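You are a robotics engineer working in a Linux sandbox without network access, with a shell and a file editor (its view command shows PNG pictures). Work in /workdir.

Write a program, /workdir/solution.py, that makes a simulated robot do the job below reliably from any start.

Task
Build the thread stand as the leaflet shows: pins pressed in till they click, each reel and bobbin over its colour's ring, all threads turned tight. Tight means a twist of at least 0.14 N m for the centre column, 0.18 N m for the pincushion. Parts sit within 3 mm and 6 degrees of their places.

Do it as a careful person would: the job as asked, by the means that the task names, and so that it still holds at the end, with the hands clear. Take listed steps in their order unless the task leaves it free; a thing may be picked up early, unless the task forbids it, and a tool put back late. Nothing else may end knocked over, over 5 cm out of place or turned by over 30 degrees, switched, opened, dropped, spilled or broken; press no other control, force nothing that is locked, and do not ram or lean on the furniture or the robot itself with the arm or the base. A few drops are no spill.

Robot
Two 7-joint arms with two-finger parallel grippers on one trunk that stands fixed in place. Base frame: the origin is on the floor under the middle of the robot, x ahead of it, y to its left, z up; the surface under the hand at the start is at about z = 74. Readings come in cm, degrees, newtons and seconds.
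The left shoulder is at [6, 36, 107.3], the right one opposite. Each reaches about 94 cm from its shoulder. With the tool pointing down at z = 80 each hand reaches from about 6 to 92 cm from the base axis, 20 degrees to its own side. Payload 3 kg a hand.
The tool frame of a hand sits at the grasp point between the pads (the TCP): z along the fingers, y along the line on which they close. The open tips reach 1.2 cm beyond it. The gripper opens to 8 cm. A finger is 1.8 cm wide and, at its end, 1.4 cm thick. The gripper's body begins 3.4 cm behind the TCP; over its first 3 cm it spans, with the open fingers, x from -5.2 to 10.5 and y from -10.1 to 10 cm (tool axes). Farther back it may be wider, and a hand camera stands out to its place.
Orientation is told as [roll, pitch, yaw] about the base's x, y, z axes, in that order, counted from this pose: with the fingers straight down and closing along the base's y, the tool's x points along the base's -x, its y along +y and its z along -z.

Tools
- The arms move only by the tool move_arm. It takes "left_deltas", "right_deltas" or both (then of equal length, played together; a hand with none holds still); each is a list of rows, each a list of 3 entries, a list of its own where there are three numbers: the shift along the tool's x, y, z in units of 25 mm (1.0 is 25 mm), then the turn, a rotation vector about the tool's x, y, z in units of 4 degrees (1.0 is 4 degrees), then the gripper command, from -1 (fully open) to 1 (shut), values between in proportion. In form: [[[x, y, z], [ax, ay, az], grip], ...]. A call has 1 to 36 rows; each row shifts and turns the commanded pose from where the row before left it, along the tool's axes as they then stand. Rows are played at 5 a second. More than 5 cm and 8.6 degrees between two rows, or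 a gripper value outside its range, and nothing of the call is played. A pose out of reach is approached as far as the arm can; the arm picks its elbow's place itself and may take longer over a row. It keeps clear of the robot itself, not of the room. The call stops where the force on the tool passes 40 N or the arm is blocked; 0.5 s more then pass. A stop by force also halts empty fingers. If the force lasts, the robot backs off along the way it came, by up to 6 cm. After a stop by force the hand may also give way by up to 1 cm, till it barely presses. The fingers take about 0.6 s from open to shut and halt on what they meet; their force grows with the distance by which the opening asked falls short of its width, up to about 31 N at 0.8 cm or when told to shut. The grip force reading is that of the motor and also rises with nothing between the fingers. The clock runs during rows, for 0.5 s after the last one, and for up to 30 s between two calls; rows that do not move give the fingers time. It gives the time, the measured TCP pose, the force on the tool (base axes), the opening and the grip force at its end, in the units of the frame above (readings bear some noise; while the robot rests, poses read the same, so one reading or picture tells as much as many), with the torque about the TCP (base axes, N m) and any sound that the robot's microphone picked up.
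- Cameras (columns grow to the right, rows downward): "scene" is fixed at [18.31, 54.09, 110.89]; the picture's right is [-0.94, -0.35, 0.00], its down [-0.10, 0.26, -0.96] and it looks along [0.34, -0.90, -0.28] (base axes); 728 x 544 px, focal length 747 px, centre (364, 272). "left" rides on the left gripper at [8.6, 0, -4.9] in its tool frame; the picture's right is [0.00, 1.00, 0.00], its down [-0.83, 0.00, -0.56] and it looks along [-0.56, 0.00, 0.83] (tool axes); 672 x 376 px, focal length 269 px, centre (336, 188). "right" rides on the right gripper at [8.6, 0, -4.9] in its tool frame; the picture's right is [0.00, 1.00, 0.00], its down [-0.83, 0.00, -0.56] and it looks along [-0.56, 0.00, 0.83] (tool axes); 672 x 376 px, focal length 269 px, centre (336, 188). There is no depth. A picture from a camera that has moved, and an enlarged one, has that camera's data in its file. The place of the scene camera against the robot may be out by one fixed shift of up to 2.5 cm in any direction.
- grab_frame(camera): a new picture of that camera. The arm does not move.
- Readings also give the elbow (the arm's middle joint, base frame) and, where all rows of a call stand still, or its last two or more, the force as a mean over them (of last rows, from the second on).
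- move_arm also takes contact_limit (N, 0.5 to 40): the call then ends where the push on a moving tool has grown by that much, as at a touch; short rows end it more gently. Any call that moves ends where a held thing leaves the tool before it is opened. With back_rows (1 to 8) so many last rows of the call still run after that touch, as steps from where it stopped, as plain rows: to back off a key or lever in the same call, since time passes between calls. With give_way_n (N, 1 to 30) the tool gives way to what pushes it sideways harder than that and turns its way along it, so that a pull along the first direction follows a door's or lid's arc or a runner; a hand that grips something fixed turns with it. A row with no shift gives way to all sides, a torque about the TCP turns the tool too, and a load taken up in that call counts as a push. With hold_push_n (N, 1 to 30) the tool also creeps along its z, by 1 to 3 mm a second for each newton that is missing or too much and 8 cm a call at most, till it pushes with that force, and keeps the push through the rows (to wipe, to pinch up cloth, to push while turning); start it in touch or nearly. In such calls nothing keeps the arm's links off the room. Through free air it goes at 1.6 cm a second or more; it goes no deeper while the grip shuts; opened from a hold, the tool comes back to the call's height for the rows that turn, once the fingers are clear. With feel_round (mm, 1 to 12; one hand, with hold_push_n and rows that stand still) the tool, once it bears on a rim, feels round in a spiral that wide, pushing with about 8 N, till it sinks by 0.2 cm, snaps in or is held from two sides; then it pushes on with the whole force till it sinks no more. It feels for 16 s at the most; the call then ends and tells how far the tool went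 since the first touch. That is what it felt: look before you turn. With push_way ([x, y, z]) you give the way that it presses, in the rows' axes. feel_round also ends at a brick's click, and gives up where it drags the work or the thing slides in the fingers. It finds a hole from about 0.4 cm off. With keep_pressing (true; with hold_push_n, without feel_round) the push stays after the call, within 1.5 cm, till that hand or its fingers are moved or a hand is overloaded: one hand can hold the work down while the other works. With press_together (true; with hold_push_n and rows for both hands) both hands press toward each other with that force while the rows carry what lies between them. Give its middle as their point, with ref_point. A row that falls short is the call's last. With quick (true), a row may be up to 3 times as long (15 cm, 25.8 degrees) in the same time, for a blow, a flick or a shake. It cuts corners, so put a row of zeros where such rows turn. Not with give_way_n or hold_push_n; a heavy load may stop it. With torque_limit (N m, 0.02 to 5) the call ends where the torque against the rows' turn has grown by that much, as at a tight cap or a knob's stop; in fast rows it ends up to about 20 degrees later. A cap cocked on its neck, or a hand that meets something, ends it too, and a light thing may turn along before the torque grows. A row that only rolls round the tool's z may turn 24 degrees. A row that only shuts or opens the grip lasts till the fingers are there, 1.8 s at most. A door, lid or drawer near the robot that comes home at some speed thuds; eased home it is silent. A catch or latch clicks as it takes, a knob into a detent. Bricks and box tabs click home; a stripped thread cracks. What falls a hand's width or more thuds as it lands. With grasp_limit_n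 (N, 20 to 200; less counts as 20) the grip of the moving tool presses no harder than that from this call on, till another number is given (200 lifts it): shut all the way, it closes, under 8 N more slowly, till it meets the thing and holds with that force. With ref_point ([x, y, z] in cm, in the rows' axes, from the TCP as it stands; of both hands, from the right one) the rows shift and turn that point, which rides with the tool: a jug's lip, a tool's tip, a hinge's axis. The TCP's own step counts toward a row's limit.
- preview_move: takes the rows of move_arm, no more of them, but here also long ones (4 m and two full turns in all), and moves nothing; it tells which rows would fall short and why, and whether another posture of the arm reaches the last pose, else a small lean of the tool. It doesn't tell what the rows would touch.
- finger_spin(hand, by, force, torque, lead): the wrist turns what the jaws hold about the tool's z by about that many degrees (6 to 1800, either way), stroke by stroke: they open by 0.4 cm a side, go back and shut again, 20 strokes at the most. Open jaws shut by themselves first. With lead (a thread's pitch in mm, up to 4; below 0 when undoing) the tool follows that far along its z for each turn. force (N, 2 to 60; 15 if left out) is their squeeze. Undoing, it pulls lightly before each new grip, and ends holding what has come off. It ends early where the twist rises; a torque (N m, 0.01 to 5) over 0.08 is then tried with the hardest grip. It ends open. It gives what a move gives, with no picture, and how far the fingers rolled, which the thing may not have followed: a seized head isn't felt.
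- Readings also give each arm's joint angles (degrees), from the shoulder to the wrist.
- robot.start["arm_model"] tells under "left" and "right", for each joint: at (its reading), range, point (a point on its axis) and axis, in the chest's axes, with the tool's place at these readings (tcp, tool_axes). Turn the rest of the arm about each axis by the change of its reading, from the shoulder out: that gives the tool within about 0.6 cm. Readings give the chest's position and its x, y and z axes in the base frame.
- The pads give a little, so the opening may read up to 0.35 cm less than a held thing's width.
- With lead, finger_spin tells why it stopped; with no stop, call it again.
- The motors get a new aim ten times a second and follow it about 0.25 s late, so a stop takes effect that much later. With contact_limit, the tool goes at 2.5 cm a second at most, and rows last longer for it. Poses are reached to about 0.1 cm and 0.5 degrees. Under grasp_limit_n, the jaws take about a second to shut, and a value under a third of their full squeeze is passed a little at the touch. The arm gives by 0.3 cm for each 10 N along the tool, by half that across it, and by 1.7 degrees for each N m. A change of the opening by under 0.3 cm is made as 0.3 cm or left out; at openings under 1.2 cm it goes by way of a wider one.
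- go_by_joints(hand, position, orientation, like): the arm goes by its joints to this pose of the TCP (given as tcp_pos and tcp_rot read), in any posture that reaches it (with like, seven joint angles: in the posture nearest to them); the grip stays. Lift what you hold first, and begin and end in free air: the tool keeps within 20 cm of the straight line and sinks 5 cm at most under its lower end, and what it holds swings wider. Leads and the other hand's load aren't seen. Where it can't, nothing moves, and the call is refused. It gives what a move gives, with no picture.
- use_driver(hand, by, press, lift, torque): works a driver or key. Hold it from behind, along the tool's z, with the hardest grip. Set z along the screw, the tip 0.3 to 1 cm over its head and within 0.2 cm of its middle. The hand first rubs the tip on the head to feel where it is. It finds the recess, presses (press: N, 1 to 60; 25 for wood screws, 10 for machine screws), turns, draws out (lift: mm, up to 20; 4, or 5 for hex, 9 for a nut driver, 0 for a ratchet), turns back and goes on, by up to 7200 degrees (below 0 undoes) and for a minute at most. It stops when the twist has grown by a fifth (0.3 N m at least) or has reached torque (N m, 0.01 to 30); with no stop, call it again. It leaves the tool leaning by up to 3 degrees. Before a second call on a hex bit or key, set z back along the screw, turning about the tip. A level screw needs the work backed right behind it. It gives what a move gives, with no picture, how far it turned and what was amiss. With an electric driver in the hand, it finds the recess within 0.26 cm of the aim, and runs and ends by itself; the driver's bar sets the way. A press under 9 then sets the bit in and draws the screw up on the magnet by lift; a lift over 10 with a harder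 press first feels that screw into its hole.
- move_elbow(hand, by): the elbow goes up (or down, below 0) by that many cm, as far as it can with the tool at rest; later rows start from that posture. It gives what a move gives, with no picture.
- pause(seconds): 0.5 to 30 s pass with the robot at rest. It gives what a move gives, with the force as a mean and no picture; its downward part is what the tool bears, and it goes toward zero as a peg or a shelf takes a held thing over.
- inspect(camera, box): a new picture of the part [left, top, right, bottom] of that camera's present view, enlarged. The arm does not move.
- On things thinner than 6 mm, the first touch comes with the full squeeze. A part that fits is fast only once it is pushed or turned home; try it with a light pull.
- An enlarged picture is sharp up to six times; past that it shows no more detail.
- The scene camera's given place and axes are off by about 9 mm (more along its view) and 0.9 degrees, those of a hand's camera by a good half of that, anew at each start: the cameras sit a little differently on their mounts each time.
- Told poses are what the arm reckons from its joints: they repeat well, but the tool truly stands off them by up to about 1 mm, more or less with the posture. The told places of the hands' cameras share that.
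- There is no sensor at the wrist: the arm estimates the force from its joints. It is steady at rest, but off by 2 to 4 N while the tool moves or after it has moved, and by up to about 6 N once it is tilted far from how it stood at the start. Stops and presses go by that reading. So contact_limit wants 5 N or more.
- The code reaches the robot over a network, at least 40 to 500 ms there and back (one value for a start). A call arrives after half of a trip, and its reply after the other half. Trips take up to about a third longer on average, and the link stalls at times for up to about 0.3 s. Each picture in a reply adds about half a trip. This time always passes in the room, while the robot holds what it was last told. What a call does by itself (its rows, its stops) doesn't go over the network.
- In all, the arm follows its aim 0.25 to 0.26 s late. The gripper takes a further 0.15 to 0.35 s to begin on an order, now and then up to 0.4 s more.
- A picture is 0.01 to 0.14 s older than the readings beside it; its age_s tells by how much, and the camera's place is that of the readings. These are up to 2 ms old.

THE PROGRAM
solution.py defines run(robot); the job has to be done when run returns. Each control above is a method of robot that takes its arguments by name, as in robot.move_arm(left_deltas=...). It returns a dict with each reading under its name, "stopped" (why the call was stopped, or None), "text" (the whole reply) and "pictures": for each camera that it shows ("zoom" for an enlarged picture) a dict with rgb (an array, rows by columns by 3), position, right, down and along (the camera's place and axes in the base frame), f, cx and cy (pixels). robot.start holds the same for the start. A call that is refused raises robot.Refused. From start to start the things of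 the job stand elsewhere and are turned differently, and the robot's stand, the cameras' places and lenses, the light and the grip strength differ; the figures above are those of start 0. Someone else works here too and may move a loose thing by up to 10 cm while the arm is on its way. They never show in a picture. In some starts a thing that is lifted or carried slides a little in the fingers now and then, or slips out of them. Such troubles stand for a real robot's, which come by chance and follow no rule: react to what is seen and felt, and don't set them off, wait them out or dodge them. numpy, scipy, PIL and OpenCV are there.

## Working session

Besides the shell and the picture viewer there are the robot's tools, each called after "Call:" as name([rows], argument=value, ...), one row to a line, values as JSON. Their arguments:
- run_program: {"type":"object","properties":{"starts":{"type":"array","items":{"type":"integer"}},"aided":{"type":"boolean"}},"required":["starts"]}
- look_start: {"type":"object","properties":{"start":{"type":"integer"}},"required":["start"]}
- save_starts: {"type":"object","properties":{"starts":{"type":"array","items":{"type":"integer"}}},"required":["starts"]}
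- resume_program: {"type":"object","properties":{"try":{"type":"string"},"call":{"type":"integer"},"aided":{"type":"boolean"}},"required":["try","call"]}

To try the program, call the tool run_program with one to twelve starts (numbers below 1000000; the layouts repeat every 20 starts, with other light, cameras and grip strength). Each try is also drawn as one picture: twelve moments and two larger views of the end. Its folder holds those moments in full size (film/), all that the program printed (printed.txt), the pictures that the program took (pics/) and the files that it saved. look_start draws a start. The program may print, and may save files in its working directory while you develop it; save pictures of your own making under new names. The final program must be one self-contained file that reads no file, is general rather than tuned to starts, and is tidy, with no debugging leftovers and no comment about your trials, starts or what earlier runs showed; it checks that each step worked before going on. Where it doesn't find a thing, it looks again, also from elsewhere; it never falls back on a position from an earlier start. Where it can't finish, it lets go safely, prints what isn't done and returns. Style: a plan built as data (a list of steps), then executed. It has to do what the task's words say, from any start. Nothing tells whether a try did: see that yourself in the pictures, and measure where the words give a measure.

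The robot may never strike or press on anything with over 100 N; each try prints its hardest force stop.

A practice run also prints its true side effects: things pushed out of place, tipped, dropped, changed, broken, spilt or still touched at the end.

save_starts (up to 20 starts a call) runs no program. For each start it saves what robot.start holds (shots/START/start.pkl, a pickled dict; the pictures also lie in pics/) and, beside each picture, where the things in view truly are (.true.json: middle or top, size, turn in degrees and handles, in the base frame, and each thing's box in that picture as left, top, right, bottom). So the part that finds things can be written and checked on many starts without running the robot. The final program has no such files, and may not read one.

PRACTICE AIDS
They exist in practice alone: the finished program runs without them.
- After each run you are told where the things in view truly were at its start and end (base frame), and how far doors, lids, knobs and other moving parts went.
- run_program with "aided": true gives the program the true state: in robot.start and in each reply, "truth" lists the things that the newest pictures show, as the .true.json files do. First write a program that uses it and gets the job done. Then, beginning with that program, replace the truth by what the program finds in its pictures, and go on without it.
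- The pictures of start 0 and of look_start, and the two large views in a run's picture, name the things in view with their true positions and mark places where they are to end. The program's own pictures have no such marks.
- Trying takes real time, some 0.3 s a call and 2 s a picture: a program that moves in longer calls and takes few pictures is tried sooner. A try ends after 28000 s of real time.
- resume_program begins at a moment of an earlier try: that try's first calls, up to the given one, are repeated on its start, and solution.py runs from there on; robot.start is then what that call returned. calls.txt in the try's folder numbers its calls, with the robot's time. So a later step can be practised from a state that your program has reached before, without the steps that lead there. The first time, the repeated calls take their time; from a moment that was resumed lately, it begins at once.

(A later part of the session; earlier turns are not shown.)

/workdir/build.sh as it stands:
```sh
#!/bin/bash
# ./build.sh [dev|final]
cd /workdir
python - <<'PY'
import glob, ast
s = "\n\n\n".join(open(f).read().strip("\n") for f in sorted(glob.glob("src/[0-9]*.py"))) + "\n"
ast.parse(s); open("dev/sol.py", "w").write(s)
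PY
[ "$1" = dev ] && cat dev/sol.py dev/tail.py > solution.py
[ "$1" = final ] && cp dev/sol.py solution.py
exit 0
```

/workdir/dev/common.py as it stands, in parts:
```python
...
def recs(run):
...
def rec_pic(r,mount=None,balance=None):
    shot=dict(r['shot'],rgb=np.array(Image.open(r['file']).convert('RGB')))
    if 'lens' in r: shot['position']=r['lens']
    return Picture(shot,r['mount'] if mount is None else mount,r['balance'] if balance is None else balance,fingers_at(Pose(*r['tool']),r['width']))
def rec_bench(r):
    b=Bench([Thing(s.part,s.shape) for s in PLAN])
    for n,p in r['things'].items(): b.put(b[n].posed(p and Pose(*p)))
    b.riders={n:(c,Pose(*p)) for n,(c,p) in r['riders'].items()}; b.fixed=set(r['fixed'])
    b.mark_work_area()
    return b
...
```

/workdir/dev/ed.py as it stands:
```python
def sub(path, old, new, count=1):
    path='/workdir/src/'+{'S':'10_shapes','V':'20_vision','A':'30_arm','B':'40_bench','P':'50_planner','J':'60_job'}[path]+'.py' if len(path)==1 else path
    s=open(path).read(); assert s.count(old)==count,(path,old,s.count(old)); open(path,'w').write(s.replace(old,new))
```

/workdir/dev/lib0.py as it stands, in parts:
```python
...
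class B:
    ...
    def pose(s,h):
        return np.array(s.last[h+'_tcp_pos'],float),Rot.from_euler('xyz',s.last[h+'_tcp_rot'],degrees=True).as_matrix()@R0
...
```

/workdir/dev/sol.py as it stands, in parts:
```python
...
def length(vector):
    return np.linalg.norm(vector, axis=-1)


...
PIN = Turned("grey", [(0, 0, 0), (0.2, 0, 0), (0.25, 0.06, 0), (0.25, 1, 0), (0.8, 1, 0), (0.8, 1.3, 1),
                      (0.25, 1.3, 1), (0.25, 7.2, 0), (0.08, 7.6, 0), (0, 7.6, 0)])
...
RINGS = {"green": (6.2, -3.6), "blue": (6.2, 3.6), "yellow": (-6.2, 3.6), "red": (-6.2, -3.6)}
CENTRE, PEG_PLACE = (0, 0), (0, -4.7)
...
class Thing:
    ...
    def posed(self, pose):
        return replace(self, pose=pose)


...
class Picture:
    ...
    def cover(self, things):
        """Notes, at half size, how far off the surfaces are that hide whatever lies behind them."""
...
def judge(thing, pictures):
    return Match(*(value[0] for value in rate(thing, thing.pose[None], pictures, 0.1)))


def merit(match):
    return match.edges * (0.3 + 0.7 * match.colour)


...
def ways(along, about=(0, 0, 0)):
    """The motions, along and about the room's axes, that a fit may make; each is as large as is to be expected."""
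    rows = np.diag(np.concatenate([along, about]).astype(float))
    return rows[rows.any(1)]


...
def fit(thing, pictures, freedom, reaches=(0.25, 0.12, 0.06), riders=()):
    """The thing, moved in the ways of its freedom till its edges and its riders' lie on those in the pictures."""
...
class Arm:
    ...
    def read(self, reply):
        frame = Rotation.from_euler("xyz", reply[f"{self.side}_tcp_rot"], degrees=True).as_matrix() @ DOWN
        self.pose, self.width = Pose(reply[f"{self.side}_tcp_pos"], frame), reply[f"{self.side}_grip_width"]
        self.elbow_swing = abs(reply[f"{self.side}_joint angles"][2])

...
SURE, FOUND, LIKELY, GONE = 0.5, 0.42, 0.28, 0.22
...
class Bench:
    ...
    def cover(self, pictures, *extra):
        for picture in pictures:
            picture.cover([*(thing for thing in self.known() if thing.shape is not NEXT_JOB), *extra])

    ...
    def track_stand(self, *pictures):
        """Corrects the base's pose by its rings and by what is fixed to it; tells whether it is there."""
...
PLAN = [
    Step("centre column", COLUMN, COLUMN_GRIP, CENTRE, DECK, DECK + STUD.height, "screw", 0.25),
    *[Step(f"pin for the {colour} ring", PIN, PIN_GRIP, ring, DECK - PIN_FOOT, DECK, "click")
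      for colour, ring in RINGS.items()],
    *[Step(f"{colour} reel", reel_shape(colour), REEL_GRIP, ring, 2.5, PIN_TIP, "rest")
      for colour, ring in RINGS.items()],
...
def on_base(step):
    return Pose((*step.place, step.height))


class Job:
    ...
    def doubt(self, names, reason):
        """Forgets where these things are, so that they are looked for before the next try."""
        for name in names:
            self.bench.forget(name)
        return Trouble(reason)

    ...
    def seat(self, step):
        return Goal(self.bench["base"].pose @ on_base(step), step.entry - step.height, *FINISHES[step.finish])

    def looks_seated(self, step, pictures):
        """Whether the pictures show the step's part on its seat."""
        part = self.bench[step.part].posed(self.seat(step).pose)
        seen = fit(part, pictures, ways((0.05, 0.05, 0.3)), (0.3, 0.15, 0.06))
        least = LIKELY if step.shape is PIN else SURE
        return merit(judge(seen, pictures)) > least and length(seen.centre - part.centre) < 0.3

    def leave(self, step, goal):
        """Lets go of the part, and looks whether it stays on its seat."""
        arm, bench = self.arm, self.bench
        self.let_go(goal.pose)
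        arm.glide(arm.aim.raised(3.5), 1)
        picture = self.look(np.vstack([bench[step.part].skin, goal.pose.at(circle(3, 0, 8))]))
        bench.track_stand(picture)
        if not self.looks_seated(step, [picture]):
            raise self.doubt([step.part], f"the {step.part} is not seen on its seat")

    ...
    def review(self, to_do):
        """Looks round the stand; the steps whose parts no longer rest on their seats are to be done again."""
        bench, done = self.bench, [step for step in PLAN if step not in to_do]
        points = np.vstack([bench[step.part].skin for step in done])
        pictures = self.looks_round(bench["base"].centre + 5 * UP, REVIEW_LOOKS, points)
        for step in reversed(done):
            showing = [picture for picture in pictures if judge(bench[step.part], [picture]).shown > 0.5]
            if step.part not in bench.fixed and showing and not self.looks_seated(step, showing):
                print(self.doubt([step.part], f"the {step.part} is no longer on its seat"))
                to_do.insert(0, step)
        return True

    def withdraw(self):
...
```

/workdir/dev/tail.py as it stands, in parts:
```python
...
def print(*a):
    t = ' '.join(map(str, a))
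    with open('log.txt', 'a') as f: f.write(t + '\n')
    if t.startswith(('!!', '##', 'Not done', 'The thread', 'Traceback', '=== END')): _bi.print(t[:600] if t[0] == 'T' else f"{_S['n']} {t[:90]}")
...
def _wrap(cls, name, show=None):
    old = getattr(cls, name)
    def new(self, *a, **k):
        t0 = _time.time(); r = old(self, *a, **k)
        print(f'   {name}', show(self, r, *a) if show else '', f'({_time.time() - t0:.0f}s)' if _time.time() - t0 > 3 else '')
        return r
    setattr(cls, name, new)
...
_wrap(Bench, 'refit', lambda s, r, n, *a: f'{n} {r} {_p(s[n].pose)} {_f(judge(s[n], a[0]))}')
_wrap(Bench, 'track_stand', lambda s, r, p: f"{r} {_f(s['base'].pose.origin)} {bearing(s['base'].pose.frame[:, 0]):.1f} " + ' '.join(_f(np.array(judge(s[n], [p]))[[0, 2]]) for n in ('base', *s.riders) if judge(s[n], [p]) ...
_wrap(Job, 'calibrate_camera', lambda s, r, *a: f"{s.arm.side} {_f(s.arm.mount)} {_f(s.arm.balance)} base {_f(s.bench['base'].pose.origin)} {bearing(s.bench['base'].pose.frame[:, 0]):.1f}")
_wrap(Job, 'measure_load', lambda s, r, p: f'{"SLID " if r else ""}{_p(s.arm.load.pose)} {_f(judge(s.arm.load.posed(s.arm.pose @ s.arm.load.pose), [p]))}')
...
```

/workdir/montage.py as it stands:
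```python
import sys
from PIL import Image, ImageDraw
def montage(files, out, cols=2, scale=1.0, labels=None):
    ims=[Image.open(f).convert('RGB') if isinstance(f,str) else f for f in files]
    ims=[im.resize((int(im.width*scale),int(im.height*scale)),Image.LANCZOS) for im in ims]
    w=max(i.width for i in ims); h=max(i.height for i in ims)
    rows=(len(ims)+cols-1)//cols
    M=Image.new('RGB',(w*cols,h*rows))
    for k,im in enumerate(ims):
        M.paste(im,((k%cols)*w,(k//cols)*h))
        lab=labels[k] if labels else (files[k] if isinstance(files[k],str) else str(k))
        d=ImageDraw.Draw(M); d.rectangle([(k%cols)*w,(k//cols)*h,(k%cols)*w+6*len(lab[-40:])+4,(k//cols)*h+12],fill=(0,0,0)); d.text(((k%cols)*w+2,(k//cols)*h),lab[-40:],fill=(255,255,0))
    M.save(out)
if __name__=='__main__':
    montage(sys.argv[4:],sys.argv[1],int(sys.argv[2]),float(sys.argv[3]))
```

```bash
cd /workdir && cat src/50_planner.py
```

```text
# ---------------------------------------------------------------- choosing grips

# Where the TCP goes on a part's axis when it stands, where it may go when it lies, how far above and
# how far beside the axis, the opening that clears the part, and the range of widths that tell it is
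# held. The endwise grip is one whose jaws close along the axis of the lying part.
Grip = namedtuple("Grip", "top sides rises offsets opening widths endwise", defaults=[None])
Hold = namedtuple("Hold", "costs slant tools load grip")

# Where a part is to go: its pose there, how far above that it meets its pin or hole, the gaps that it
# may drop, the most that the hand may slant against it, how far past the mouth it is surely in, and
# the lean at which it may be let go, to rock into that pose by itself.
Goal = namedtuple("Goal", "pose lead gaps steepest bite lean", defaults=[180, 0.35, 0])
Transfer = namedtuple("Transfer", "cost arm part goal pick grip")
Shove = namedtuple("Shove", "cost arm part start end")

SLANTS = [0] + [sign * size for size in (12, 22, 32, 45, 55, 65, 78, 90, 105, 120, 135) for sign in (1, -1)]
AZIMUTHS = Pose(frame=turn("z", np.arange(0, 360, 10)))
HOVER, LIFT = 4.0, 2.3  # How high over a grip, and over the mouth of a goal, the hand stops to look.
PLANNED, IN_HAND = (0.2, 0), (0.1, -2)  # The least room and ease; a little less will do once the part is held.


def roll_of(tools):
    return np.abs(angle_between(tools.frame[..., 1], UP) - 90)


def too_slanted(load, goal):
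    return angle_between(load.pose.axis, -UP) > goal.steepest + 3


def cost_of(move):
    return move.cost if move else np.inf


def least_cost(picks):
    return min((pick.costs.min() for pick in picks), default=np.inf)


def holds(part, grip):
    """The ways to hold the part: how awkward, the hand's slant to its axis, the tool poses, its pose in the tool."""
    pose, lean = part.pose, angle_between(part.pose.axis, UP)
    ends = [Pose(pose.origin, turn("z", bearing(pose.axis)) @ turn("y", lean))]
    if part.shape.reversible and lean > 45:
        ends = ends[:int(lean < 135)] + [ends[0] @ Pose(part.shape.height * UP, turn("x", 180))]
    if 20 < lean < 160:
        styles = list(product(ends, [grip], enumerate(grip.sides), grip.rises, SLANTS, [0]))
        if pinch := grip.endwise:
            styles += product(ends[:1], [pinch], enumerate(pinch.sides, 5), pinch.rises, [90], [90, -90])
    else:
        height = grip.top if standing(ends[0]) else part.shape.height - grip.top
        styles = product(ends, [grip], [(0, height)], [0], SLANTS, [0])
    floor = max(part.skin[:, 2].min(), TABLE) + (0.17 if part.shape is PIN else 0.3)
    for end, jaws, (rank, height), rise, slant, twist in styles:
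        for offset in jaws.offsets:
            tools = end @ AZIMUTHS @ Pose((0, offset, height), hand_frame(0, slant) @ turn("z", twist))
            level = tools[np.argmin(roll_of(tools) + tools.axis[:, 2])]
            level = level.raised(max(rise, floor - lowest(level, finger_boxes(jaws.opening))))
            load = level.inverse() @ end
            tools = end @ AZIMUTHS @ load.inverse()
            tools = tools[(roll_of(tools) < 27) & (tools.axis[:, 2] < -0.6)]
            if len(tools) and hand_room(level[None], jaws.opening, part.skin)[0] > 0.1:
                yield Hold(0.3 * rank + rise ** 2 + abs(offset) - abs(jaws.offsets[0]), slant, tools, load, jaws)


def leaning(tools, load, lean):
    """The tool poses, each nearer to upright by up to that lean, with the load tipped onto its edge on the table."""
    tipped = tools.turned(spin(-np.clip(tilt_of(tools), -lean, lean)[:, None] * tools.frame[..., 1]), tools.origin)
    edges = load.skin[(tipped.frame[:, 2] @ load.skin.T).argmin(1)]
    return tipped.shifted(tools.at(edges) * LEVEL + TABLE * UP - tipped.at(edges))


def pushers(part, way):
    """The poses of the shut fingers just behind the part, from which they can push it this way."""
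    skin, yaws = part.skin, bearing(way) + np.arange(0, 360, 90)
    for yaw, tilt, tips in product(yaws, (0, 25, -25, 45), (TABLE + 0.3, TABLE + DECK + 0.3)):
        tool = Pose(part.centre, hand_frame(yaw, tilt))
        tools = tool.raised(tips - lowest(tool, finger_boxes(0))).shifted(-np.outer(spread(1, 9, 0.25), way))
        if skin[:, 2].min() < tips + 1 and tips < part.centre[2] + 0.8 * part.shape.radius:
            yield tools[np.flatnonzero(hand_room(tools, 0, skin) < 0.3).max(initial=0) + 1:][:1]


class Planner:
    """Chooses the arm, the slant and the turn of the hand for moving a part."""

    def __init__(self, bench, arms, grips):
        self.bench, self.arms, self.grips = bench, arms, grips

    def costs(self, tools, opening, cloud, rise, target, margins=PLANNED):
        """For each arm and tool pose, what speaks against coming down to it from that rise with the target in sight."""
        cloud = cloud[cloud[:, 2] > lowest(tools, finger_boxes(opening) + BODY).min(initial=np.inf) - 0.1]
        distances, (least_room, least_ease) = length(cloud - target), margins
        room, near = np.full(len(tools), PLENTY), cloud[distances < 36]
        for height in spread(0, rise, 2):
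            clear = np.flatnonzero(room > least_room)
            room[clear] = np.minimum(room[clear], hand_room(tools[clear].raised(height), opening, near))
            if not (room > least_room).any():
                return np.full((len(self.arms), len(tools)), np.inf)
        stations, slack = tools.raised(np.array([[0], [rise], [8], [12]])), np.array([[0], [0], [4], [4]])
        ease = np.array([(arm.ease(stations, cloud) + slack).min(0) for arm in self.arms])
        rays = target + unit(tools.raised(rise).at(CAMERA.origin) - target)[:, None] * np.arange(2.5, 12, 0.5)[:, None]
        blind = cKDTree(cloud[distances < 13]).query(rays, distance_upper_bound=1)[0].min(1) < 0.8
        costs = 1.5 / (0.2 + np.maximum(room, 0)) + 8 / (5 + np.clip(ease, 0, 45)) + 1.2 * blind + roll_of(tools) / 12
        reluctance = np.array([arm.reluctance(tools) for arm in self.arms])
        return np.where((room > least_room) & (ease > least_ease) & (reluctance < 7), costs + reluctance, np.inf)

    def placings(self, load, goal, grip, cloud, margins):
        """The ways to put the load at the goal: tool poses, their gaps, and their cost for each arm."""
        tools = goal.pose @ AZIMUTHS @ load.pose.inverse()
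        tools = leaning(tools, load, goal.lean) if goal.lean else tools
        tools = tools[(roll_of(tools) < 7) & (tools.axis[:, 2] < -0.25)]
        target, rise = goal.pose.origin + goal.lead * UP, goal.lead + LIFT
        costs = [self.costs(tools.raised(gap), grip.opening, cloud, rise - gap, target, margins) + 2 * gap
                 for gap in goal.gaps]
        return joined(tools.raised(gap) for gap in goal.gaps), np.repeat(goal.gaps, len(tools)), np.hstack(costs)

    def placing(self, arm, goal, grip):
        """The best tool pose and gap for putting the arm's load at the goal, or None."""
        places, gaps, costs = self.placings(arm.load, goal, grip, self.bench.cloud(), IN_HAND)
        costs = costs[self.arms.index(arm)] + np.abs(wrapped(yaw_of(arm.aim) - yaw_of(places))) / 500
        if costs.min(initial=np.inf) < np.inf and not too_slanted(arm.load, goal):
            return places[costs.argmin()], gaps[costs.argmin()]

    def picks(self, part, grip, *ignored):
        """The feasible holds on the part, each with its cost for each arm and tool pose."""
        cloud, idle = self.bench.cloud(part.name, *ignored), 6 * np.arange(len(self.arms))[:, None]
        picks = []
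        for hold in holds(part, grip):
            costs = hold.costs + idle + self.costs(hold.tools, hold.grip.opening, cloud, HOVER, part.centre)
            if costs.min() < np.inf:
                picks.append(hold._replace(costs=costs))
        return picks

    def transfer(self, part, grip, goal, picks=None):
        """The best way to move the part to the goal in one grip, or None."""
        cloud, best = self.bench.cloud(part.name), None
        ideal = 90 if not standing(goal.pose) else 0 if standing(part.pose) else 45
        picks = self.picks(part, grip) if picks is None else picks
        picks = [pick._replace(costs=pick.costs + abs(abs(pick.slant) - ideal) / 20 + (pick.slant != ideal == 0))
                 for pick in picks if abs(pick.slant) <= goal.steepest]
        for pick_costs, _, tools, load, jaws in sorted(picks, key=lambda pick: pick.costs.min()):
            if pick_costs.min() + 0.8 > cost_of(best):
                break
            places, _, place_costs = self.placings(part.posed(load), goal, jaws, cloud, PLANNED)
            swings = np.abs(wrapped(yaw_of(tools)[:, None] - yaw_of(places))) / 500
            total = pick_costs[:, :, None] + place_costs[:, None, :] + swings
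            if total.min(initial=np.inf) < cost_of(best):
                arm, pick, _ = np.unravel_index(total.argmin(), total.shape)
                best = Transfer(total.min(), self.arms[arm], part.posed(tools[pick] @ load), goal, tools[pick], jaws)
        return best

    def table_goals(self, part):
        """Goals on the free table: those where the part stands, and those where it lies."""
        spots, cloud = self.bench.free_spots(part), cKDTree(self.bench.cloud(part.name)[:, :2])
        beds = [resting(part.shape, spot[None, :2], turn("z", heading) @ part.shape.lying, TABLE)[0]
                for spot in spots for heading in (0, 50, -50, 100)]
        return ([Goal(Pose(spot), 0, (0, 0.25)) for spot in spots],
                [Goal(bed, 0, (0.1, 0.5), lean=30 * (part.pose.axis[2] < -0.9))
                 for bed in beds if cloud.query(bed.at(part.shape.skin)[:, :2])[0].min() > 1.5])

    def stops(self, part):
        """Goals where the part can wait: stood up (a pin in a hole), rocked upright if it is squat, or lying."""
        (uprights, beds), tipping_angle = self.table_goals(part), part.shape.tipping_angle
        rockers = [goal._replace(lean=0.65 * tipping_angle) for goal in uprights if tipping_angle > 25]
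        if part.shape is PIN:
            uprights = [Goal(hole, PIN_FOOT, (0.1,)) for hole in self.bench.free_holes()]
        return (uprights, [], []) if standing(part.pose) else (uprights, rockers, beds)

    def relay(self, part, grip, onward):
        """The transfer to the best stop on the way, or None; onward tells the cost of going on from there."""
        picks, (uprights, rockers, beds) = self.picks(part, grip), self.stops(part)
        best, best_cost, patience = None, np.inf, 6

        @cache
        def direct(pose):
            return onward(part.posed(pose))

        def from_lying(there):
            again, ends = self.picks(there, grip), (end for end in rockers or uprights if direct(end.pose) < np.inf)
            detours = [cost_of(self.transfer(there, grip, end, again)) + direct(end.pose) for end in islice(ends, 3)]
            return 2 + min([direct(there.pose)] + detours)

        for stop in uprights + rockers + beds:
            if cost_of(first := self.transfer(part, grip, stop, picks)) + 2 < best_cost:
                rest = direct(stop.pose) if standing(stop.pose) else from_lying(part.posed(stop.pose))
                cost = first.cost + 2 * bool(stop.lean) + rest
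                best, best_cost = (first, cost) if cost < best_cost else (best, best_cost)
            patience -= best is not None
            if best_cost < 6.5 or patience < 0:
                break
        return best

    def onward(self, grip, goal):
        return lambda part: cost_of(self.transfer(part, grip, goal))

    def shove(self, part, grip, *ignored):
        """The push with the shut fingers that best takes the part to where it can be gripped, or None."""
        cloud, best = self.bench.cloud(part.name, *ignored), None
        relief, work_area = Relief(cloud, part.centre, 7, 0.25), cKDTree(self.bench.work_area)
        landing = relief.landing((0.8 * part.shape.skin - 0.8 * part.shape.middle) @ part.pose.frame.T)
        headings = bearing(part.pose.axis) + np.arange(0, 360, 90 if abs(part.pose.axis[2]) < 0.95 else 30)
        for way, distance in product(turn("z", headings)[..., 0], (3, 6)):
            steps = np.outer(spread(0, distance, 0.75), way)
            heights = landing[tuple(np.round(steps[:, :2] / relief.cell + relief.count // 2).astype(int).T)]
            there = part.posed(part.pose.shifted(steps[-1]))
            inside, outside = work_area.query([part.centre[:2], there.centre[:2]])[0]
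            barred = heights[1:].max() > part.centre[2] + 0.1 or outside > max(inside, 4)
            if barred or not (starts := list(pushers(part, way))):
                continue
            starts = joined(starts)
            costs = np.max([self.costs(starts.shifted(step), 0, cloud, HOVER, part.centre) for step in steps[::2]], 0)
            if costs.min(initial=np.inf) < cost_of(best):
                arm, start = np.unravel_index(costs.argmin(), costs.shape)
                cost = costs.min() + least_cost(self.picks(there, grip, *ignored)) + distance / 3
                if cost < cost_of(best):
                    best = Shove(cost, self.arms[arm], there, starts[start], starts[start].shifted(steps[-1]))
        return best

    def moves(self, part, goal):
        """Moves that take the part to its goal or nearer to it, or else make room to grip it; the plainest first."""
        grip = self.grips[part.name]
        others = [thing for thing in self.bench.loose() if thing.name in self.grips and thing is not part]

        def distance(other):
            return length(other.centre - part.centre)

        def make_room(other):
            return self.relay(other, self.grips[other.name], lambda there: max(0, 18 - distance(there)))

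        yield self.transfer(part, grip, goal)
        yield self.relay(part, grip, self.onward(grip, goal))
        choices, neighbours = len(self.picks(part, grip)), sorted(others, key=distance)[:3]
        yield from (make_room(other) for other in neighbours if len(self.picks(part, grip, other.name)) > choices)
        yield self.shove(part, grip)
        yield from (make_room(other) for other in neighbours if distance(other) < part.shape.size + 7)

    def next_move(self, part, goal):
        return next(filter(None, self.moves(part, goal)), None)

    def viewpoint(self, arm, target, distance, yaw, tilt):
        """The free pose, nearest to the one wished for, from which the arm's camera looks at the target."""
        changes = lattice([0, 4, 8, 14, 22], np.arange(-180, 180, 20), [0, -10, 10, -20, 20, -35, -50])
        changes = changes[np.argsort(np.abs(changes) @ [1 / 4, 1 / 25, 1 / 10], kind="stable")]
        hands = Pose(frame=hand_frame(yaw + changes[:, 1], tilt + changes[:, 2]))
        cameras = hands @ CAMERA
        tools = hands.shifted(target - (distance + changes[:, :1]) * cameras.axis - cameras.origin)
        cloud = self.bench.cloud()
        sound = (arm.ease(tools, cloud) > 6) & (arm.reluctance(tools) < 2)
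        for index in np.flatnonzero(sound & (tools.height > TABLE + 10) & (cameras.axis[:, 2] < -0.45)):
            if hand_room(tools[index:index + 1], arm.opening, cloud, arm.load)[0] > 2:
                return tools[index]
        raise Trouble(f"the {arm.side} arm finds no place to look from")
```

```bash
cd /workdir/dev && cat > e.py <<'EOF'
from ed import sub
sub('J','''    def looks_seated(self, step, pictures):
        """Whether the pictures show the step's part on its seat."""
        part = self.bench[step.part].posed(self.seat(step).pose)
        seen = fit(part, pictures, ways((0.05, 0.05, 0.3)), (0.3, 0.15, 0.06))
        least = LIKELY if step.shape is PIN else SURE
        return merit(judge(seen, pictures)) > least and length(seen.centre - part.centre) < 0.3
''','''    def looks_seated(self, step, pictures, least, within):
        """Whether the pictures show the step's part, with at least that merit, within that distance of its seat."""
        part = self.bench[step.part].posed(self.seat(step).pose)
        seen = fit(part, pictures, ways((0.05, 0.05, 0.3)), (0.3, 0.15, 0.06))
        return merit(judge(seen, pictures)) > least and length(seen.centre - part.centre) < within
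''')
sub('J','''        if not self.looks_seated(step, [picture]):''','''        if not self.looks_seated(step, [picture], LIKELY if step.shape is PIN else SURE, 0.3):''')
sub('J','''        for step in reversed(done):
            showing = [picture for picture in pictures if judge(bench[step.part], [picture]).shown > 0.5]
            if step.part not in bench.fixed and showing and not self.looks_seated(step, showing):
                print(self.doubt([step.part], f"the {step.part} is no longer on its seat"))
                to_do.insert(0, step)
        return True
''','''        bench.track_stand(*pictures)
        bench.cover(pictures)
        for place in (PEG_PLACE, *RINGS.values()):
            for step in [step for step in reversed(done) if step.place == place and step.part not in bench.fixed]:
                showing = [picture for picture in pictures if judge(bench[step.part], [picture]).shown > 0.5]
                if not showing or self.looks_seated(step, showing, FOUND, 0.4):
                    break  # It could not be there without the parts under it.
                print(self.doubt([step.part], f"the {step.part} is no longer on its seat"))
                to_do.append(step)
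        to_do.sort(key=PLAN.index)
        return True
''')
EOF
python e.py && cd .. && python - <<'EOF'
s=open('dev/tail.py').read()
old=s[s.index("_wrap(Bench, 'track_stand'"):s.index("_wrap(Job, 'calibrate_camera'")]
new=old.replace("lambda s, r, p:","lambda s, r, *p:").replace("[p]","p")
open('dev/tail.py','w').write(s.replace(old,new)); print(new)
EOF
./build.sh dev && cat dev/common.py dev/t96.py
```

```text
_wrap(Bench, 'track_stand', lambda s, r, *p: f"{r} {_f(s['base'].pose.origin)} {bearing(s['base'].pose.frame[:, 0]):.1f} " + ' '.join(_f(np.array(judge(s[n], p))[[0, 2]]) for n in ('base', *s.riders) if judge(s[n], p).shown > 0.2))

import sys,time,pickle,glob,os; sys.path.insert(0,'/workdir/dev'); sys.path.insert(0,'/workdir')
from sol import *
from PIL import Image, ImageDraw
from montage import montage
def overlay(pic,things,scale=1,spacing=0.12,color=(0,255,0),mask=False):
    rgb=np.float32(pic.raw)
    if mask:
        near=np.min(list(pic.layers.values()),0).repeat(2,0).repeat(2,1)[:pic.size[1],:pic.size[0]]; rgb[np.isfinite(near)]*=0.6
    im=Image.fromarray(np.clip(rgb,0,255).astype(np.uint8)).resize(tuple(int(v*scale) for v in pic.size),Image.LANCZOS); d=ImageDraw.Draw(im)
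    for t in things:
        if t is None or t.pose is None or not hasattr(t.shape,'marks'): continue
        m=t.shape.marks(t.pose,pic.eye,spacing); W=t.pose.at(m.points)
        px,dep=pic.project(W); ok=pic.shows(W,t.name)
        for (u,v),w,o in zip((px+0.5)*scale,m.weights,ok):
            if o: d.point([u,v],fill=color if w>0.9 else (255,0,255))
    return im
SH={'centre column':COLUMN,'reel pin':PIN,'thimble':THIMBLE,'button dish':DISH,'pincushion':CUSHION}
for h in RINGS: SH[h+' reel']=reel_shape(h); SH[h+' bobbin']=bobbin_shape(h)
def truth_thing(t):
    n=t['name']; c=np.array(t['centre'],float); sh=SH.get(n)
    if sh is None: return None
    fr=turn('z',t['yaw'])@turn('y',t['tilt'])
    o=c-fr@sh.middle
    if t['tilt']==0 and abs(o[2]-74)<0.15: o[2]=74
    return Thing(n,sh,Pose(o,fr))
def load(f):
    D=pickle.load(open(f,'rb')); w=8 if '009_' in f else 0
    D['pics']=[(k,Picture(s,np.zeros(6),(1,1,1),fingers_at(Pose(*tp),w))) for k,s,tp in D['shots']]
    return D
def loadcal(f):
    D=load(f); mount,bal=pickle.load(open(f.replace('data.pkl','cal.pkl'),'rb'))
    for k,p in D['pics']: p.remount(mount); p.rebalance(bal)
    D['W']={n:Pose(o,fr) for n,o,fr in pickle.load(open(f.replace('data.pkl','world.pkl'),'rb'))}
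    D['P']=lambda *ks:[p for k,p in D['pics'] if k in ks]
    return D
def crop(p,things,c,r=48,scale=3):
    u,v=p.project(c)[0]; return overlay(p,things,scale,0.25).crop(tuple(int(scale*x) for x in (u-r,v-r,u+r,v+r)))

def plan_view(b,marks=(),title='',k=6):
    im=Image.new('RGB',(90*k,70*k),'white'); d=ImageDraw.Draw(im)
    xy=lambda p:((25-p[1])*k,(97-p[0])*k)
    for t in b.known():
        for p in t.skin:
            g=int(np.clip((p[2]-74)*20,0,255)); d.point(xy(p),fill=(g,100,255-g))
    for p in marks:
        u,v=xy(p); d.ellipse([u-3,v-3,u+3,v+3],outline='red')
    d.text((3,3),title,fill='black'); return im
def grid(ims,cols,path):
    w=max(i.width for i in ims); h=max(i.height for i in ims); rows=(len(ims)+cols-1)//cols
    G=Image.new('RGB',(w*cols,h*rows),'gray')
    for n,i in enumerate(ims): G.paste(i,(n%cols*w,n//cols*h))
    G.save(path)

def recs(run):
    import json
    run=glob.glob(f'/workdir/runs/{run}*')[0]; out={}
    for r in pickle.load(open(run+'/recs.pkl','rb')):
        r['dir']=run; out[r['n']]=r
    files={}
    for j in glob.glob(run+'/pics/*.json'):
        if 'true' in j: continue
        d=json.load(open(j)); files[(tuple(d['position']),round(d['f'],1),d.get('age_s'))]=j[:-5]+'.png'
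    for r in out.values():
        s=r['shot']; r['file']=files.get((tuple(s['position']),round(s['f'],1),s.get('age_s')))
    return out
def rec_pic(r,mount=None,balance=None):
    shot=dict(r['shot'],rgb=np.array(Image.open(r['file']).convert('RGB')))
    if 'lens' in r: shot['position']=r['lens']
    return Picture(shot,r['mount'] if mount is None else mount,r['balance'] if balance is None else balance,fingers_at(Pose(*r['tool']),r['width']))
def rec_bench(r):
    b=Bench([Thing(s.part,s.shape) for s in PLAN])
    for n,p in r['things'].items(): b.put(b[n].posed(p and Pose(*p)))
    b.riders={n:(c,Pose(*p)) for n,(c,p) in r['riders'].items()}; b.fixed=set(r['fixed'])
    b.mark_work_area()
    return b
def rec_load(r,b): return r['load'] and b[r['load'][0]].posed(Pose(*r['load'][1]))
from common import *
import json
np.set_printoptions(precision=2,suppress=True,linewidth=220)
def filepic(path,mount,balance,width):
    d=json.load(open(path+'.json')); shot=dict(d,rgb=np.array(Image.open(path+'.png').convert('RGB')))
    cam=Pose(d['position'],Rotation.from_matrix(np.column_stack([d['right'],d['down'],d['along']])).as_matrix())
    return Picture(shot,mount,balance,fingers_at(cam@CAMERA.inverse(),width))
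def failed111():
    r=recs('047_start111')[261]; b=rec_bench(r)
    P=lambda n: filepic(f'/workdir/runs/046_start111/pics/{n}_zoom',r['mount'],r['balance'],2.85)
    p=P(288); b.cover([p]); b.track_stand(p)
    pics=[P(n) for n in (291,293,295)]; b.cover(pics)
    return b,pics,P
if __name__=='__main__':
    b,pics,P=failed111(); print('base',b['base'].pose.origin,bearing(b['base'].pose.frame[:,0]))
    for step in PLAN[5:14]:
        part=b[step.part]; showing=[p for p in pics if judge(part,[p]).shown>0.5]
        seen=fit(part,showing,ways((0.05,0.05,0.3)),(0.3,0.15,0.06))
        print(step.part,len(showing),round(merit(judge(seen,showing)),2),seen.centre-part.centre,round(length(seen.centre-part.centre),2))
```

```bash
cd /workdir/dev && cat > t98.py <<'EOF'
from common import *
np.set_printoptions(precision=2,suppress=True,linewidth=220)
out={}
for run in sorted(glob.glob('/workdir/runs/04[2-7]_*/recs.pkl'))[int(sys.argv[1])::2][:7]:
    run=run.split('/')[-2]; RR=recs(run)
    for k,r in RR.items():
        if not r['tag'].startswith('leave') or not r['file']: continue
        b=rec_bench(r); p=rec_pic(r); b.cover([p]); b.track_stand(p); b.cover([p])
        for step in PLAN[5:14]:
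            if step.part in b.riders: continue
            seat=b['base'].pose@on_base(step)
            if b[step.part].pose is not None and length(b[step.part].pose.origin-seat.origin)<1: continue
            if 'bobbin' in step.part and step.part.replace('bobbin','reel') not in b.riders: continue
            part=b[step.part].posed(seat)
            if judge(part,[p]).shown<=0.5: continue
            seen=fit(part,[p],ways((0.05,0.05,0.3)),(0.3,0.15,0.06))
            out.setdefault(step.part.split()[-1],[]).append((merit(judge(seen,[p])),length(seen.centre-part.centre)))
for k,v in out.items():
    v=np.array(v); v=v[np.argsort(-v[:,0])]; print(k,len(v),v[:6].tolist().__repr__()[:0],v[:6].T)
EOF
export OMP_NUM_THREADS=1 OPENBLAS_NUM_THREADS=1; (timeout 500 python t98.py 0 > /tmp/a0 2>&1 &  timeout 500 python t98.py 1 > /tmp/a1 2>&1; wait); cat /tmp/a0 /tmp/a1
```

```text
thimble 9  [[0.06 0.04 0.04 0.04 0.03 0.03]
 [0.42 0.41 0.37 0.36 0.38 0.46]]
thimble 12  [[0.08 0.06 0.04 0.04 0.04 0.04]
 [0.22 0.18 0.39 0.43 0.34 0.34]]
reel 1  [[0.05]
 [0.09]]
```

```bash
cd /workdir/dev && sed -i "s/if 'bobbin' in step.part and step.part.replace('bobbin','reel') not in b.riders: continue/if 'bobbin' in step.part and (b[step.part.replace('bobbin','reel')].pose is None or length((b[step.part.replace('bobbin','reel')].pose.origin-seat.origin)*LEVEL)>1): continue/" t98.py
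export OMP_NUM_THREADS=1 OPENBLAS_NUM_THREADS=1; (timeout 500 python t98.py 0 > /tmp/a0 2>&1 &  timeout 500 python t98.py 1 > /tmp/a1 2>&1; wait); cat /tmp/a0 /tmp/a1
```

```text
bobbin 28  [[0.11 0.05 0.04 0.04 0.03 0.02]
 [0.22 0.11 0.07 0.11 0.08 0.17]]
thimble 9  [[0.06 0.04 0.04 0.04 0.03 0.03]
 [0.42 0.41 0.37 0.36 0.38 0.46]]
bobbin 28  [[0.18 0.12 0.12 0.09 0.07 0.06]
 [0.44 0.07 0.44 0.2  0.12 0.04]]
thimble 12  [[0.08 0.06 0.04 0.04 0.04 0.04]
 [0.22 0.18 0.39 0.43 0.34 0.34]]
reel 1  [[0.05]
 [0.09]]
```

```bash
cd /workdir/dev && cat > e.py <<'EOF'
from ed import sub
sub('J','self.looks_seated(step, showing, FOUND, 0.4)','self.looks_seated(step, showing, LIKELY, 0.5)')
EOF
python e.py && cd .. && ./build.sh dev && awk 'length>120' dev/sol.py
```

```text
(no output)
```

Call:
run_program(starts=[116,117,118,119,120,121])

```text
start 116: the program ran to its end; ended at 1088 s after 331 calls; force stops 0; side effects: none; picture: runs/048_start116/film.png
truly, at the start (base frame, cm): stand base middle [53.4, -26.7, 75.8], turned -93.0 degrees; red reel middle [70.8, -35.8, 76.1], turned 41.0 degrees; red bobbin middle [52.0, -13.6, 74.6], turned 66.0 degrees; yellow reel middle [52.2, -2.0, 76.1], turned 52.0 degrees; yellow bobbin middle [65.8, -26.1, 74.6], turned -102.0 degrees; blue reel middle [70.0, -2.5, 76.1], turned -140.0 degrees; blue bobbin middle [38.9, -43.8, 74.6], turned -178.0 degrees; green reel middle [44.3, -10.6, 76.1], turned 35.0 degrees; green bobbin middle [52.1, -48.0, 74.6], turned 169.0 degrees; thimble middle [69.7, -48.1, 75.1], turned 7.0 degrees; button dish middle [60.5, -45.5, 74.9], turned 88.0 degrees; reel pin middle [59.5, 3.5, 78.4], turned 90.0 degrees; reel pin middle [59.5, -1.5, 78.4], turned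 90.0 degrees; reel pin middle [59.5, -6.5, 78.4], turned 90.0 degrees; reel pin middle [59.5, -11.5, 78.4], turned 90.0 degrees; centre column middle [47.9, -51.6, 75.6], turned 166.0 degrees
truly, at the end (base frame, cm): stand base middle [53.4, -26.7, 75.8], turned -93.0 degrees; red reel middle [50.2, -20.4, 78.6], turned 78.0 degrees; red bobbin middle [50.1, -20.4, 81.3], turned 103.0 degrees; yellow reel middle [57.4, -20.8, 78.6], turned 49.0 degrees; yellow bobbin middle [57.3, -20.7, 81.3], turned -174.0 degrees; blue reel middle [56.8, -33.1, 78.6], turned -135.0 degrees; blue bobbin middle [56.8, -33.1, 81.3], turned 179.0 degrees; green reel middle [49.5, -32.7, 78.6], turned 43.0 degrees; green bobbin middle [49.6, -32.8, 81.3], turned -154.0 degrees; thimble middle [48.6, -26.5, 77.3], turned 83.0 degrees; button dish middle [53.5, -26.7, 85.6], turned 83.0 degrees; reel pin middle [50.1, -20.4, 79.0], turned 89.0 degrees; reel pin middle [57.3, -20.7, 79.0], turned 85.0 degrees; reel pin middle [56.8, -33.1, 79.0], turned 89.0 degrees; reel pin middle [49.6, -32.7, 79.0], turned 85.0 degrees; centre column middle [53.4, -26.7, 81.3], turned -127.0 degrees
The thread stand is built.
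331 === END calls 331 wall 1011

start 117: the program ran to its end; ended at 1107 s after 308 calls; force stops 0; side effects: none; picture: runs/048_start117/film.png
truly, at the start (base frame, cm): stand base middle [55.0, -25.8, 75.8], turned -91.0 degrees; red reel middle [76.3, 6.0, 76.1], turned 34.0 degrees; red bobbin middle [68.0, -40.6, 74.6], turned 21.0 degrees; yellow reel middle [70.5, 1.6, 76.1], turned 96.0 degrees; yellow bobbin middle [49.9, -2.8, 74.6], turned -119.0 degrees; blue reel middle [43.9, 4.2, 76.1], turned 131.0 degrees; blue bobbin middle [42.5, -20.9, 74.6], turned 27.0 degrees; green reel middle [67.9, -16.7, 76.1], turned 32.0 degrees; green bobbin middle [43.8, -12.5, 74.6], turned -131.0 degrees; thimble middle [40.6, -27.9, 75.1], turned -100.0 degrees; button dish middle [57.0, -50.5, 74.9], turned 172.0 degrees; reel pin middle [59.5, 3.5, 78.4], turned 90.0 degrees; reel pin middle [59.5, -1.5, 78.4], turned 90.0 degrees; reel pin middle [59.5, -6.5, 78.4], turned 90.0 degrees; reel pin middle [59.5, -11.5, 78.4], turned 90.0 degrees; centre column middle [47.6, -39.1, 75.6], turned 147.0 degrees
truly, at the end (base frame, cm): stand base middle [55.0, -25.8, 75.8], turned -91.0 degrees; red reel middle [51.5, -19.6, 78.6], turned -77.0 degrees; red bobbin middle [51.6, -19.6, 81.3], turned 37.0 degrees; yellow reel middle [58.8, -19.6, 78.6], turned 95.0 degrees; yellow bobbin middle [58.8, -19.6, 81.3], turned -105.0 degrees; blue reel middle [58.5, -32.1, 78.6], turned 130.0 degrees; blue bobbin middle [58.6, -32.0, 81.3], turned 26.0 degrees; green reel middle [51.3, -31.9, 78.6], turned 62.0 degrees; green bobbin middle [51.4, -31.9, 81.3], turned -133.0 degrees; thimble middle [50.3, -25.7, 77.3], turned -101.0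 degrees; button dish middle [55.0, -25.8, 85.6], turned 170.0 degrees; reel pin middle [58.5, -32.0, 79.0], turned 90.0 degrees; reel pin middle [51.3, -31.9, 79.0], turned 88.0 degrees; centre column middle [55.0, -25.8, 81.3], turned -168.0 degrees; pincushion middle [55.0, -25.8, 87.7], turned 79.0 degrees; iron handle middle [55.0, 39.2, 83.1], turned -90.0 degrees
The thread stand is built.
308 === END calls 308 wall 995

start 118: the program ran to its end; ended at 1239 s after 334 calls; force stops 0; side effects: none; picture: runs/048_start118/film.png
truly, at the start (base frame, cm): stand base middle [54.1, -19.6, 75.8], turned -87.0 degrees; red reel middle [48.8, -1.7, 76.1], turned -18.0 degrees; red bobbin middle [52.6, -48.8, 74.6], turned -23.0 degrees; yellow reel middle [66.6, 8.0, 76.1], turned 76.0 degrees; yellow bobbin middle [63.9, -11.0, 74.6], turned -172.0 degrees; blue reel middle [54.7, 3.8, 76.1], turned -91.0 degrees; blue bobbin middle [70.3, -19.1, 74.6], turned 46.0 degrees; green reel middle [43.0, 8.5, 76.1], turned 157.0 degrees; green bobbin middle [41.9, -30.3, 74.6], turned 60.0 degrees; thimble middle [65.6, -18.9, 75.1], turned 149.0 degrees; button dish middle [58.7, -39.0, 74.9], turned -63.0 degrees; reel pin middle [59.5, 8.5, 78.4], turned 90.0 degrees; reel pin middle [59.5, 3.5, 78.4], turned 90.0 degrees; reel pin middle [59.5, -1.5, 78.4], turned 90.0 degrees; reel pin middle [59.5, -6.5, 78.4], turned 90.0 degrees; centre column middle [70.4, -31.4, 75.6], turned -117.0 degrees
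truly, at the end (base frame, cm): stand base middle [54.1, -19.6, 75.8], turned -87.0 degrees; red reel middle [50.1, -13.6, 78.6], turned -5.0 degrees; red bobbin middle [50.2, -13.5, 81.3], turned -20.0 degrees; yellow reel middle [57.3, -13.2, 78.6], turned 78.0 degrees; yellow bobbin middle [57.4, -13.3, 81.3], turned -132.0 degrees; blue reel middle [58.0, -25.7, 78.6], turned -88.0 degrees; blue bobbin middle [58.0, -25.6, 81.3], turned 28.0 degrees; green reel middle [50.8, -26.0, 78.6], turned 159.0 degrees; green bobbin middle [50.8, -26.0, 81.3], turned 62.0 degrees; thimble middle [49.3, -19.8, 77.3], turned 128.0 degrees; button dish middle [54.1, -19.6, 85.6], turned -61.0 degrees; reel pin middle [50.2, -13.6, 79.0], turned 94.0 degrees; reel pin middle [58.0, -25.6, 79.0], turned 93.0 degrees; reel pin middle [50.8, -26.0, 79.0], turned 92.0 degrees; centre column middle [54.1, -19.6, 81.3], turned -97.0 degrees; pincushion middle [54.1, -19.6, 87.7], turned -21.0 degrees
189 !! not in the expected place: green bobbin
The thread stand is built.
334 === END calls 334 wall 1032

start 119: the program ran to its end; ended at 1499 s after 443 calls; force stops 0; side effects: none; picture: runs/048_start119/film.png
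truly, at the start (base frame, cm): stand base middle [46.0, -21.5, 75.8], turned -90.0 degrees; red reel middle [35.6, -40.2, 76.1], turned -103.0 degrees; red bobbin middle [31.8, -15.3, 74.6], turned -158.0 degrees; yellow reel middle [38.0, -6.3, 76.1], turned -68.0 degrees; yellow bobbin middle [32.3, -21.9, 74.6], turned -143.0 degrees; blue reel middle [44.0, -1.1, 76.1], turned 119.0 degrees; blue bobbin middle [32.8, -45.4, 74.6], turned 31.0 degrees; green reel middle [57.8, 2.7, 76.1], turned 129.0 degrees; green bobbin middle [40.3, -34.2, 74.6], turned -5.0 degrees; thimble middle [57.7, -32.4, 75.1], turned -148.0 degrees; button dish middle [51.6, -44.3, 74.9], turned -142.0 degrees; reel pin middle [49.5, 8.5, 78.4], turned 90.0 degrees; reel pin middle [49.5, 3.5, 78.4], turned 90.0 degrees; reel pin middle [49.5, -1.5, 78.4], turned 90.0 degrees; reel pin middle [49.5, -6.5, 78.4], turned 90.0 degrees; centre column middle [61.7, -13.3, 75.6], turned 48.0 degrees
truly, at the end (base frame, cm): stand base middle [45.9, -21.5, 75.8], turned -90.0 degrees; red reel middle [42.4, -15.4, 78.6], turned 37.0 degrees; red bobbin middle [42.3, -15.4, 81.3], turned -158.0 degrees; yellow reel middle [49.5, -15.4, 78.6], turned -58.0 degrees; yellow bobbin middle [49.5, -15.3, 81.3], turned -122.0 degrees; blue reel middle [49.5, -27.8, 78.6], turned 126.0 degrees; blue bobbin middle [49.5, -27.7, 81.3], turned 30.0 degrees; green reel middle [42.2, -27.7, 78.6], turned 128.0 degrees; green bobbin middle [42.3, -27.8, 81.3], turned -14.0 degrees; thimble middle [41.2, -21.5, 77.3], turned 144.0 degrees; button dish middle [45.9, -21.6, 85.6], turned -142.0 degrees; reel pin middle [42.3, -15.4, 79.0], turned 92.0 degrees; reel pin middle [49.5, -15.3, 79.0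], turned 89.0 degrees; reel pin middle [49.5, -27.7, 79.0], turned 91.0 degrees; reel pin middle [42.3, -27.8, 79.0], turned 88.0 degrees; centre column middle [45.9, -21.5, 81.3], turned -55.0 degrees
53 !! the centre column slipped out of the fingers
98 !! the left arm falls short of its goal
377 !! the left arm refuses: it found no way there; nothing moved
385 !! the left arm falls short of its goal
393 !! the left arm falls short of its goal
401 !! the left arm falls short of its goal
409 !! the left arm falls short of its goal
The thread stand is built.
443 === END calls 443 wall 1257

start 120: the program ran to its end; ended at 1233 s after 369 calls; force stops 0; side effects: none; picture: runs/048_start120/film.png
truly, at the start (base frame, cm): stand base middle [46.0, -26.5, 75.8], turned -90.0 degrees; red reel middle [36.3, -7.9, 76.1], turned 138.0 degrees; red bobbin middle [42.3, -3.5, 74.6], turned 121.0 degrees; yellow reel middle [53.7, -13.3, 76.1], turned 90.0 degrees; yellow bobbin middle [42.2, -11.5, 74.6], turned 82.0 degrees; blue reel middle [60.7, 9.6, 76.1], turned 173.0 degrees; blue bobbin middle [33.8, -33.5, 74.6], turned 58.0 degrees; green reel middle [35.8, 0.4, 76.1], turned -91.0 degrees; green bobbin middle [44.7, -39.9, 74.6], turned 132.0 degrees; thimble middle [43.3, -57.0, 75.1], turned 34.0 degrees; button dish middle [48.6, -48.4, 74.9], turned 3.0 degrees; reel pin middle [49.5, 3.5, 78.4], turned 90.0 degrees; reel pin middle [49.5, -1.5, 78.4], turned 90.0 degrees; reel pin middle [49.5, -6.5, 78.4], turned 90.0 degrees; reel pin middle [49.5, -11.5, 78.4], turned 90.0 degrees; centre column middle [36.0, -40.5, 75.6], turned -46.0 degrees
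truly, at the end (base frame, cm): stand base middle [46.0, -26.5, 75.8], turned -90.0 degrees; red reel middle [42.4, -20.2, 78.6], turned 138.0 degrees; red bobbin middle [42.4, -20.2, 81.3], turned 121.0 degrees; yellow reel middle [49.7, -20.2, 78.6], turned 99.0 degrees; yellow bobbin middle [49.6, -20.2, 81.3], turned -160.0 degrees; blue reel middle [49.7, -32.6, 78.6], turned 153.0 degrees; blue bobbin middle [49.7, -32.7, 81.3], turned -24.0 degrees; green reel middle [42.4, -32.6, 78.6], turned -92.0 degrees; green bobbin middle [42.4, -32.6, 81.3], turned 164.0 degrees; thimble middle [41.3, -26.5, 77.3], turned -25.0 degrees; button dish middle [45.9, -26.5, 85.6], turned 4.0 degrees; reel pin middle [42.4, -20.3, 79.0], turned 91.0 degrees; reel pin middle [49.6, -20.3, 79.0], turned 88.0 degrees; reel pin middle [49.7, -32.7, 79.0], turned 91.0 degrees; reel pin middle [42.4, -32.7, 79.0], turned 59.0 degrees; centre column middle [46.0, -26.5, 81.3], turned -63.0 degrees
241 !! the yellow bobbin slipped out of the fingers
The thread stand is built.
369 === END calls 369 wall 1114

start 121: the program ran to its end; ended at 1084 s after 295 calls; force stops 0; side effects: none; picture: runs/048_start121/film.png
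truly, at the start (base frame, cm): stand base middle [66.1, -25.9, 75.8], turned 30.0 degrees; red reel middle [82.9, 1.7, 76.1], turned -90.0 degrees; red bobbin middle [56.0, -44.9, 74.6], turned -18.0 degrees; yellow reel middle [54.8, 1.4, 76.1], turned 85.0 degrees; yellow bobbin middle [50.9, -11.5, 74.6], turned -3.0 degrees; blue reel middle [47.2, -6.0, 76.1], turned 7.0 degrees; blue bobbin middle [59.7, -10.9, 74.6], turned 132.0 degrees; green reel middle [69.2, 0.8, 76.1], turned -146.0 degrees; green bobbin middle [50.0, -34.7, 74.6], turned -175.0 degrees; thimble middle [59.4, -54.5, 75.1], turned 23.0 degrees; button dish middle [65.5, -44.5, 74.9], turned 90.0 degrees; reel pin middle [64.5, 3.5, 78.4], turned 90.0 degrees; reel pin middle [64.5, -1.5, 78.4], turned 90.0 degrees; reel pin middle [64.5, -6.5, 78.4], turned 90.0 degrees; reel pin middle [64.5, -11.5, 78.4], turned 90.0 degrees; centre column middle [47.7, -47.3, 75.6], turned 57.0 degrees
truly, at the end (base frame, cm): stand base middle [66.1, -25.9, 75.8], turned 31.0 degrees; red reel middle [62.6, -32.2, 78.6], turned 22.0 degrees; red bobbin middle [62.6, -32.1, 81.3], turned -17.0 degrees; yellow reel middle [58.9, -26.0, 78.6], turned 86.0 degrees; yellow bobbin middle [58.8, -26.0, 81.3], turned -2.0 degrees; blue reel middle [69.5, -19.6, 78.6], turned 6.0 degrees; blue bobbin middle [69.6, -19.7, 81.3], turned 152.0 degrees; green reel middle [73.3, -25.9, 78.6], turned -145.0 degrees; green bobbin middle [73.2, -25.8, 81.3], turned -174.0 degrees; thimble middle [68.5, -29.9, 77.3], turned 55.0 degrees; button dish middle [66.1, -25.9, 85.6], turned 97.0 degrees; reel pin middle [62.6, -32.1, 79.0], turned 95.0 degrees; reel pin middle [58.9, -26.0, 79.0], turned 124.0 degrees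; reel pin middle [69.6, -19.6, 79.0], turned 89.0 degrees; reel pin middle [73.2, -25.9, 79.0], turned 57.0 degrees; centre column middle [66.1, -25.9, 81.3], turned -90.0 degrees
The thread stand is built.
295 === END calls 295 wall 1016
```

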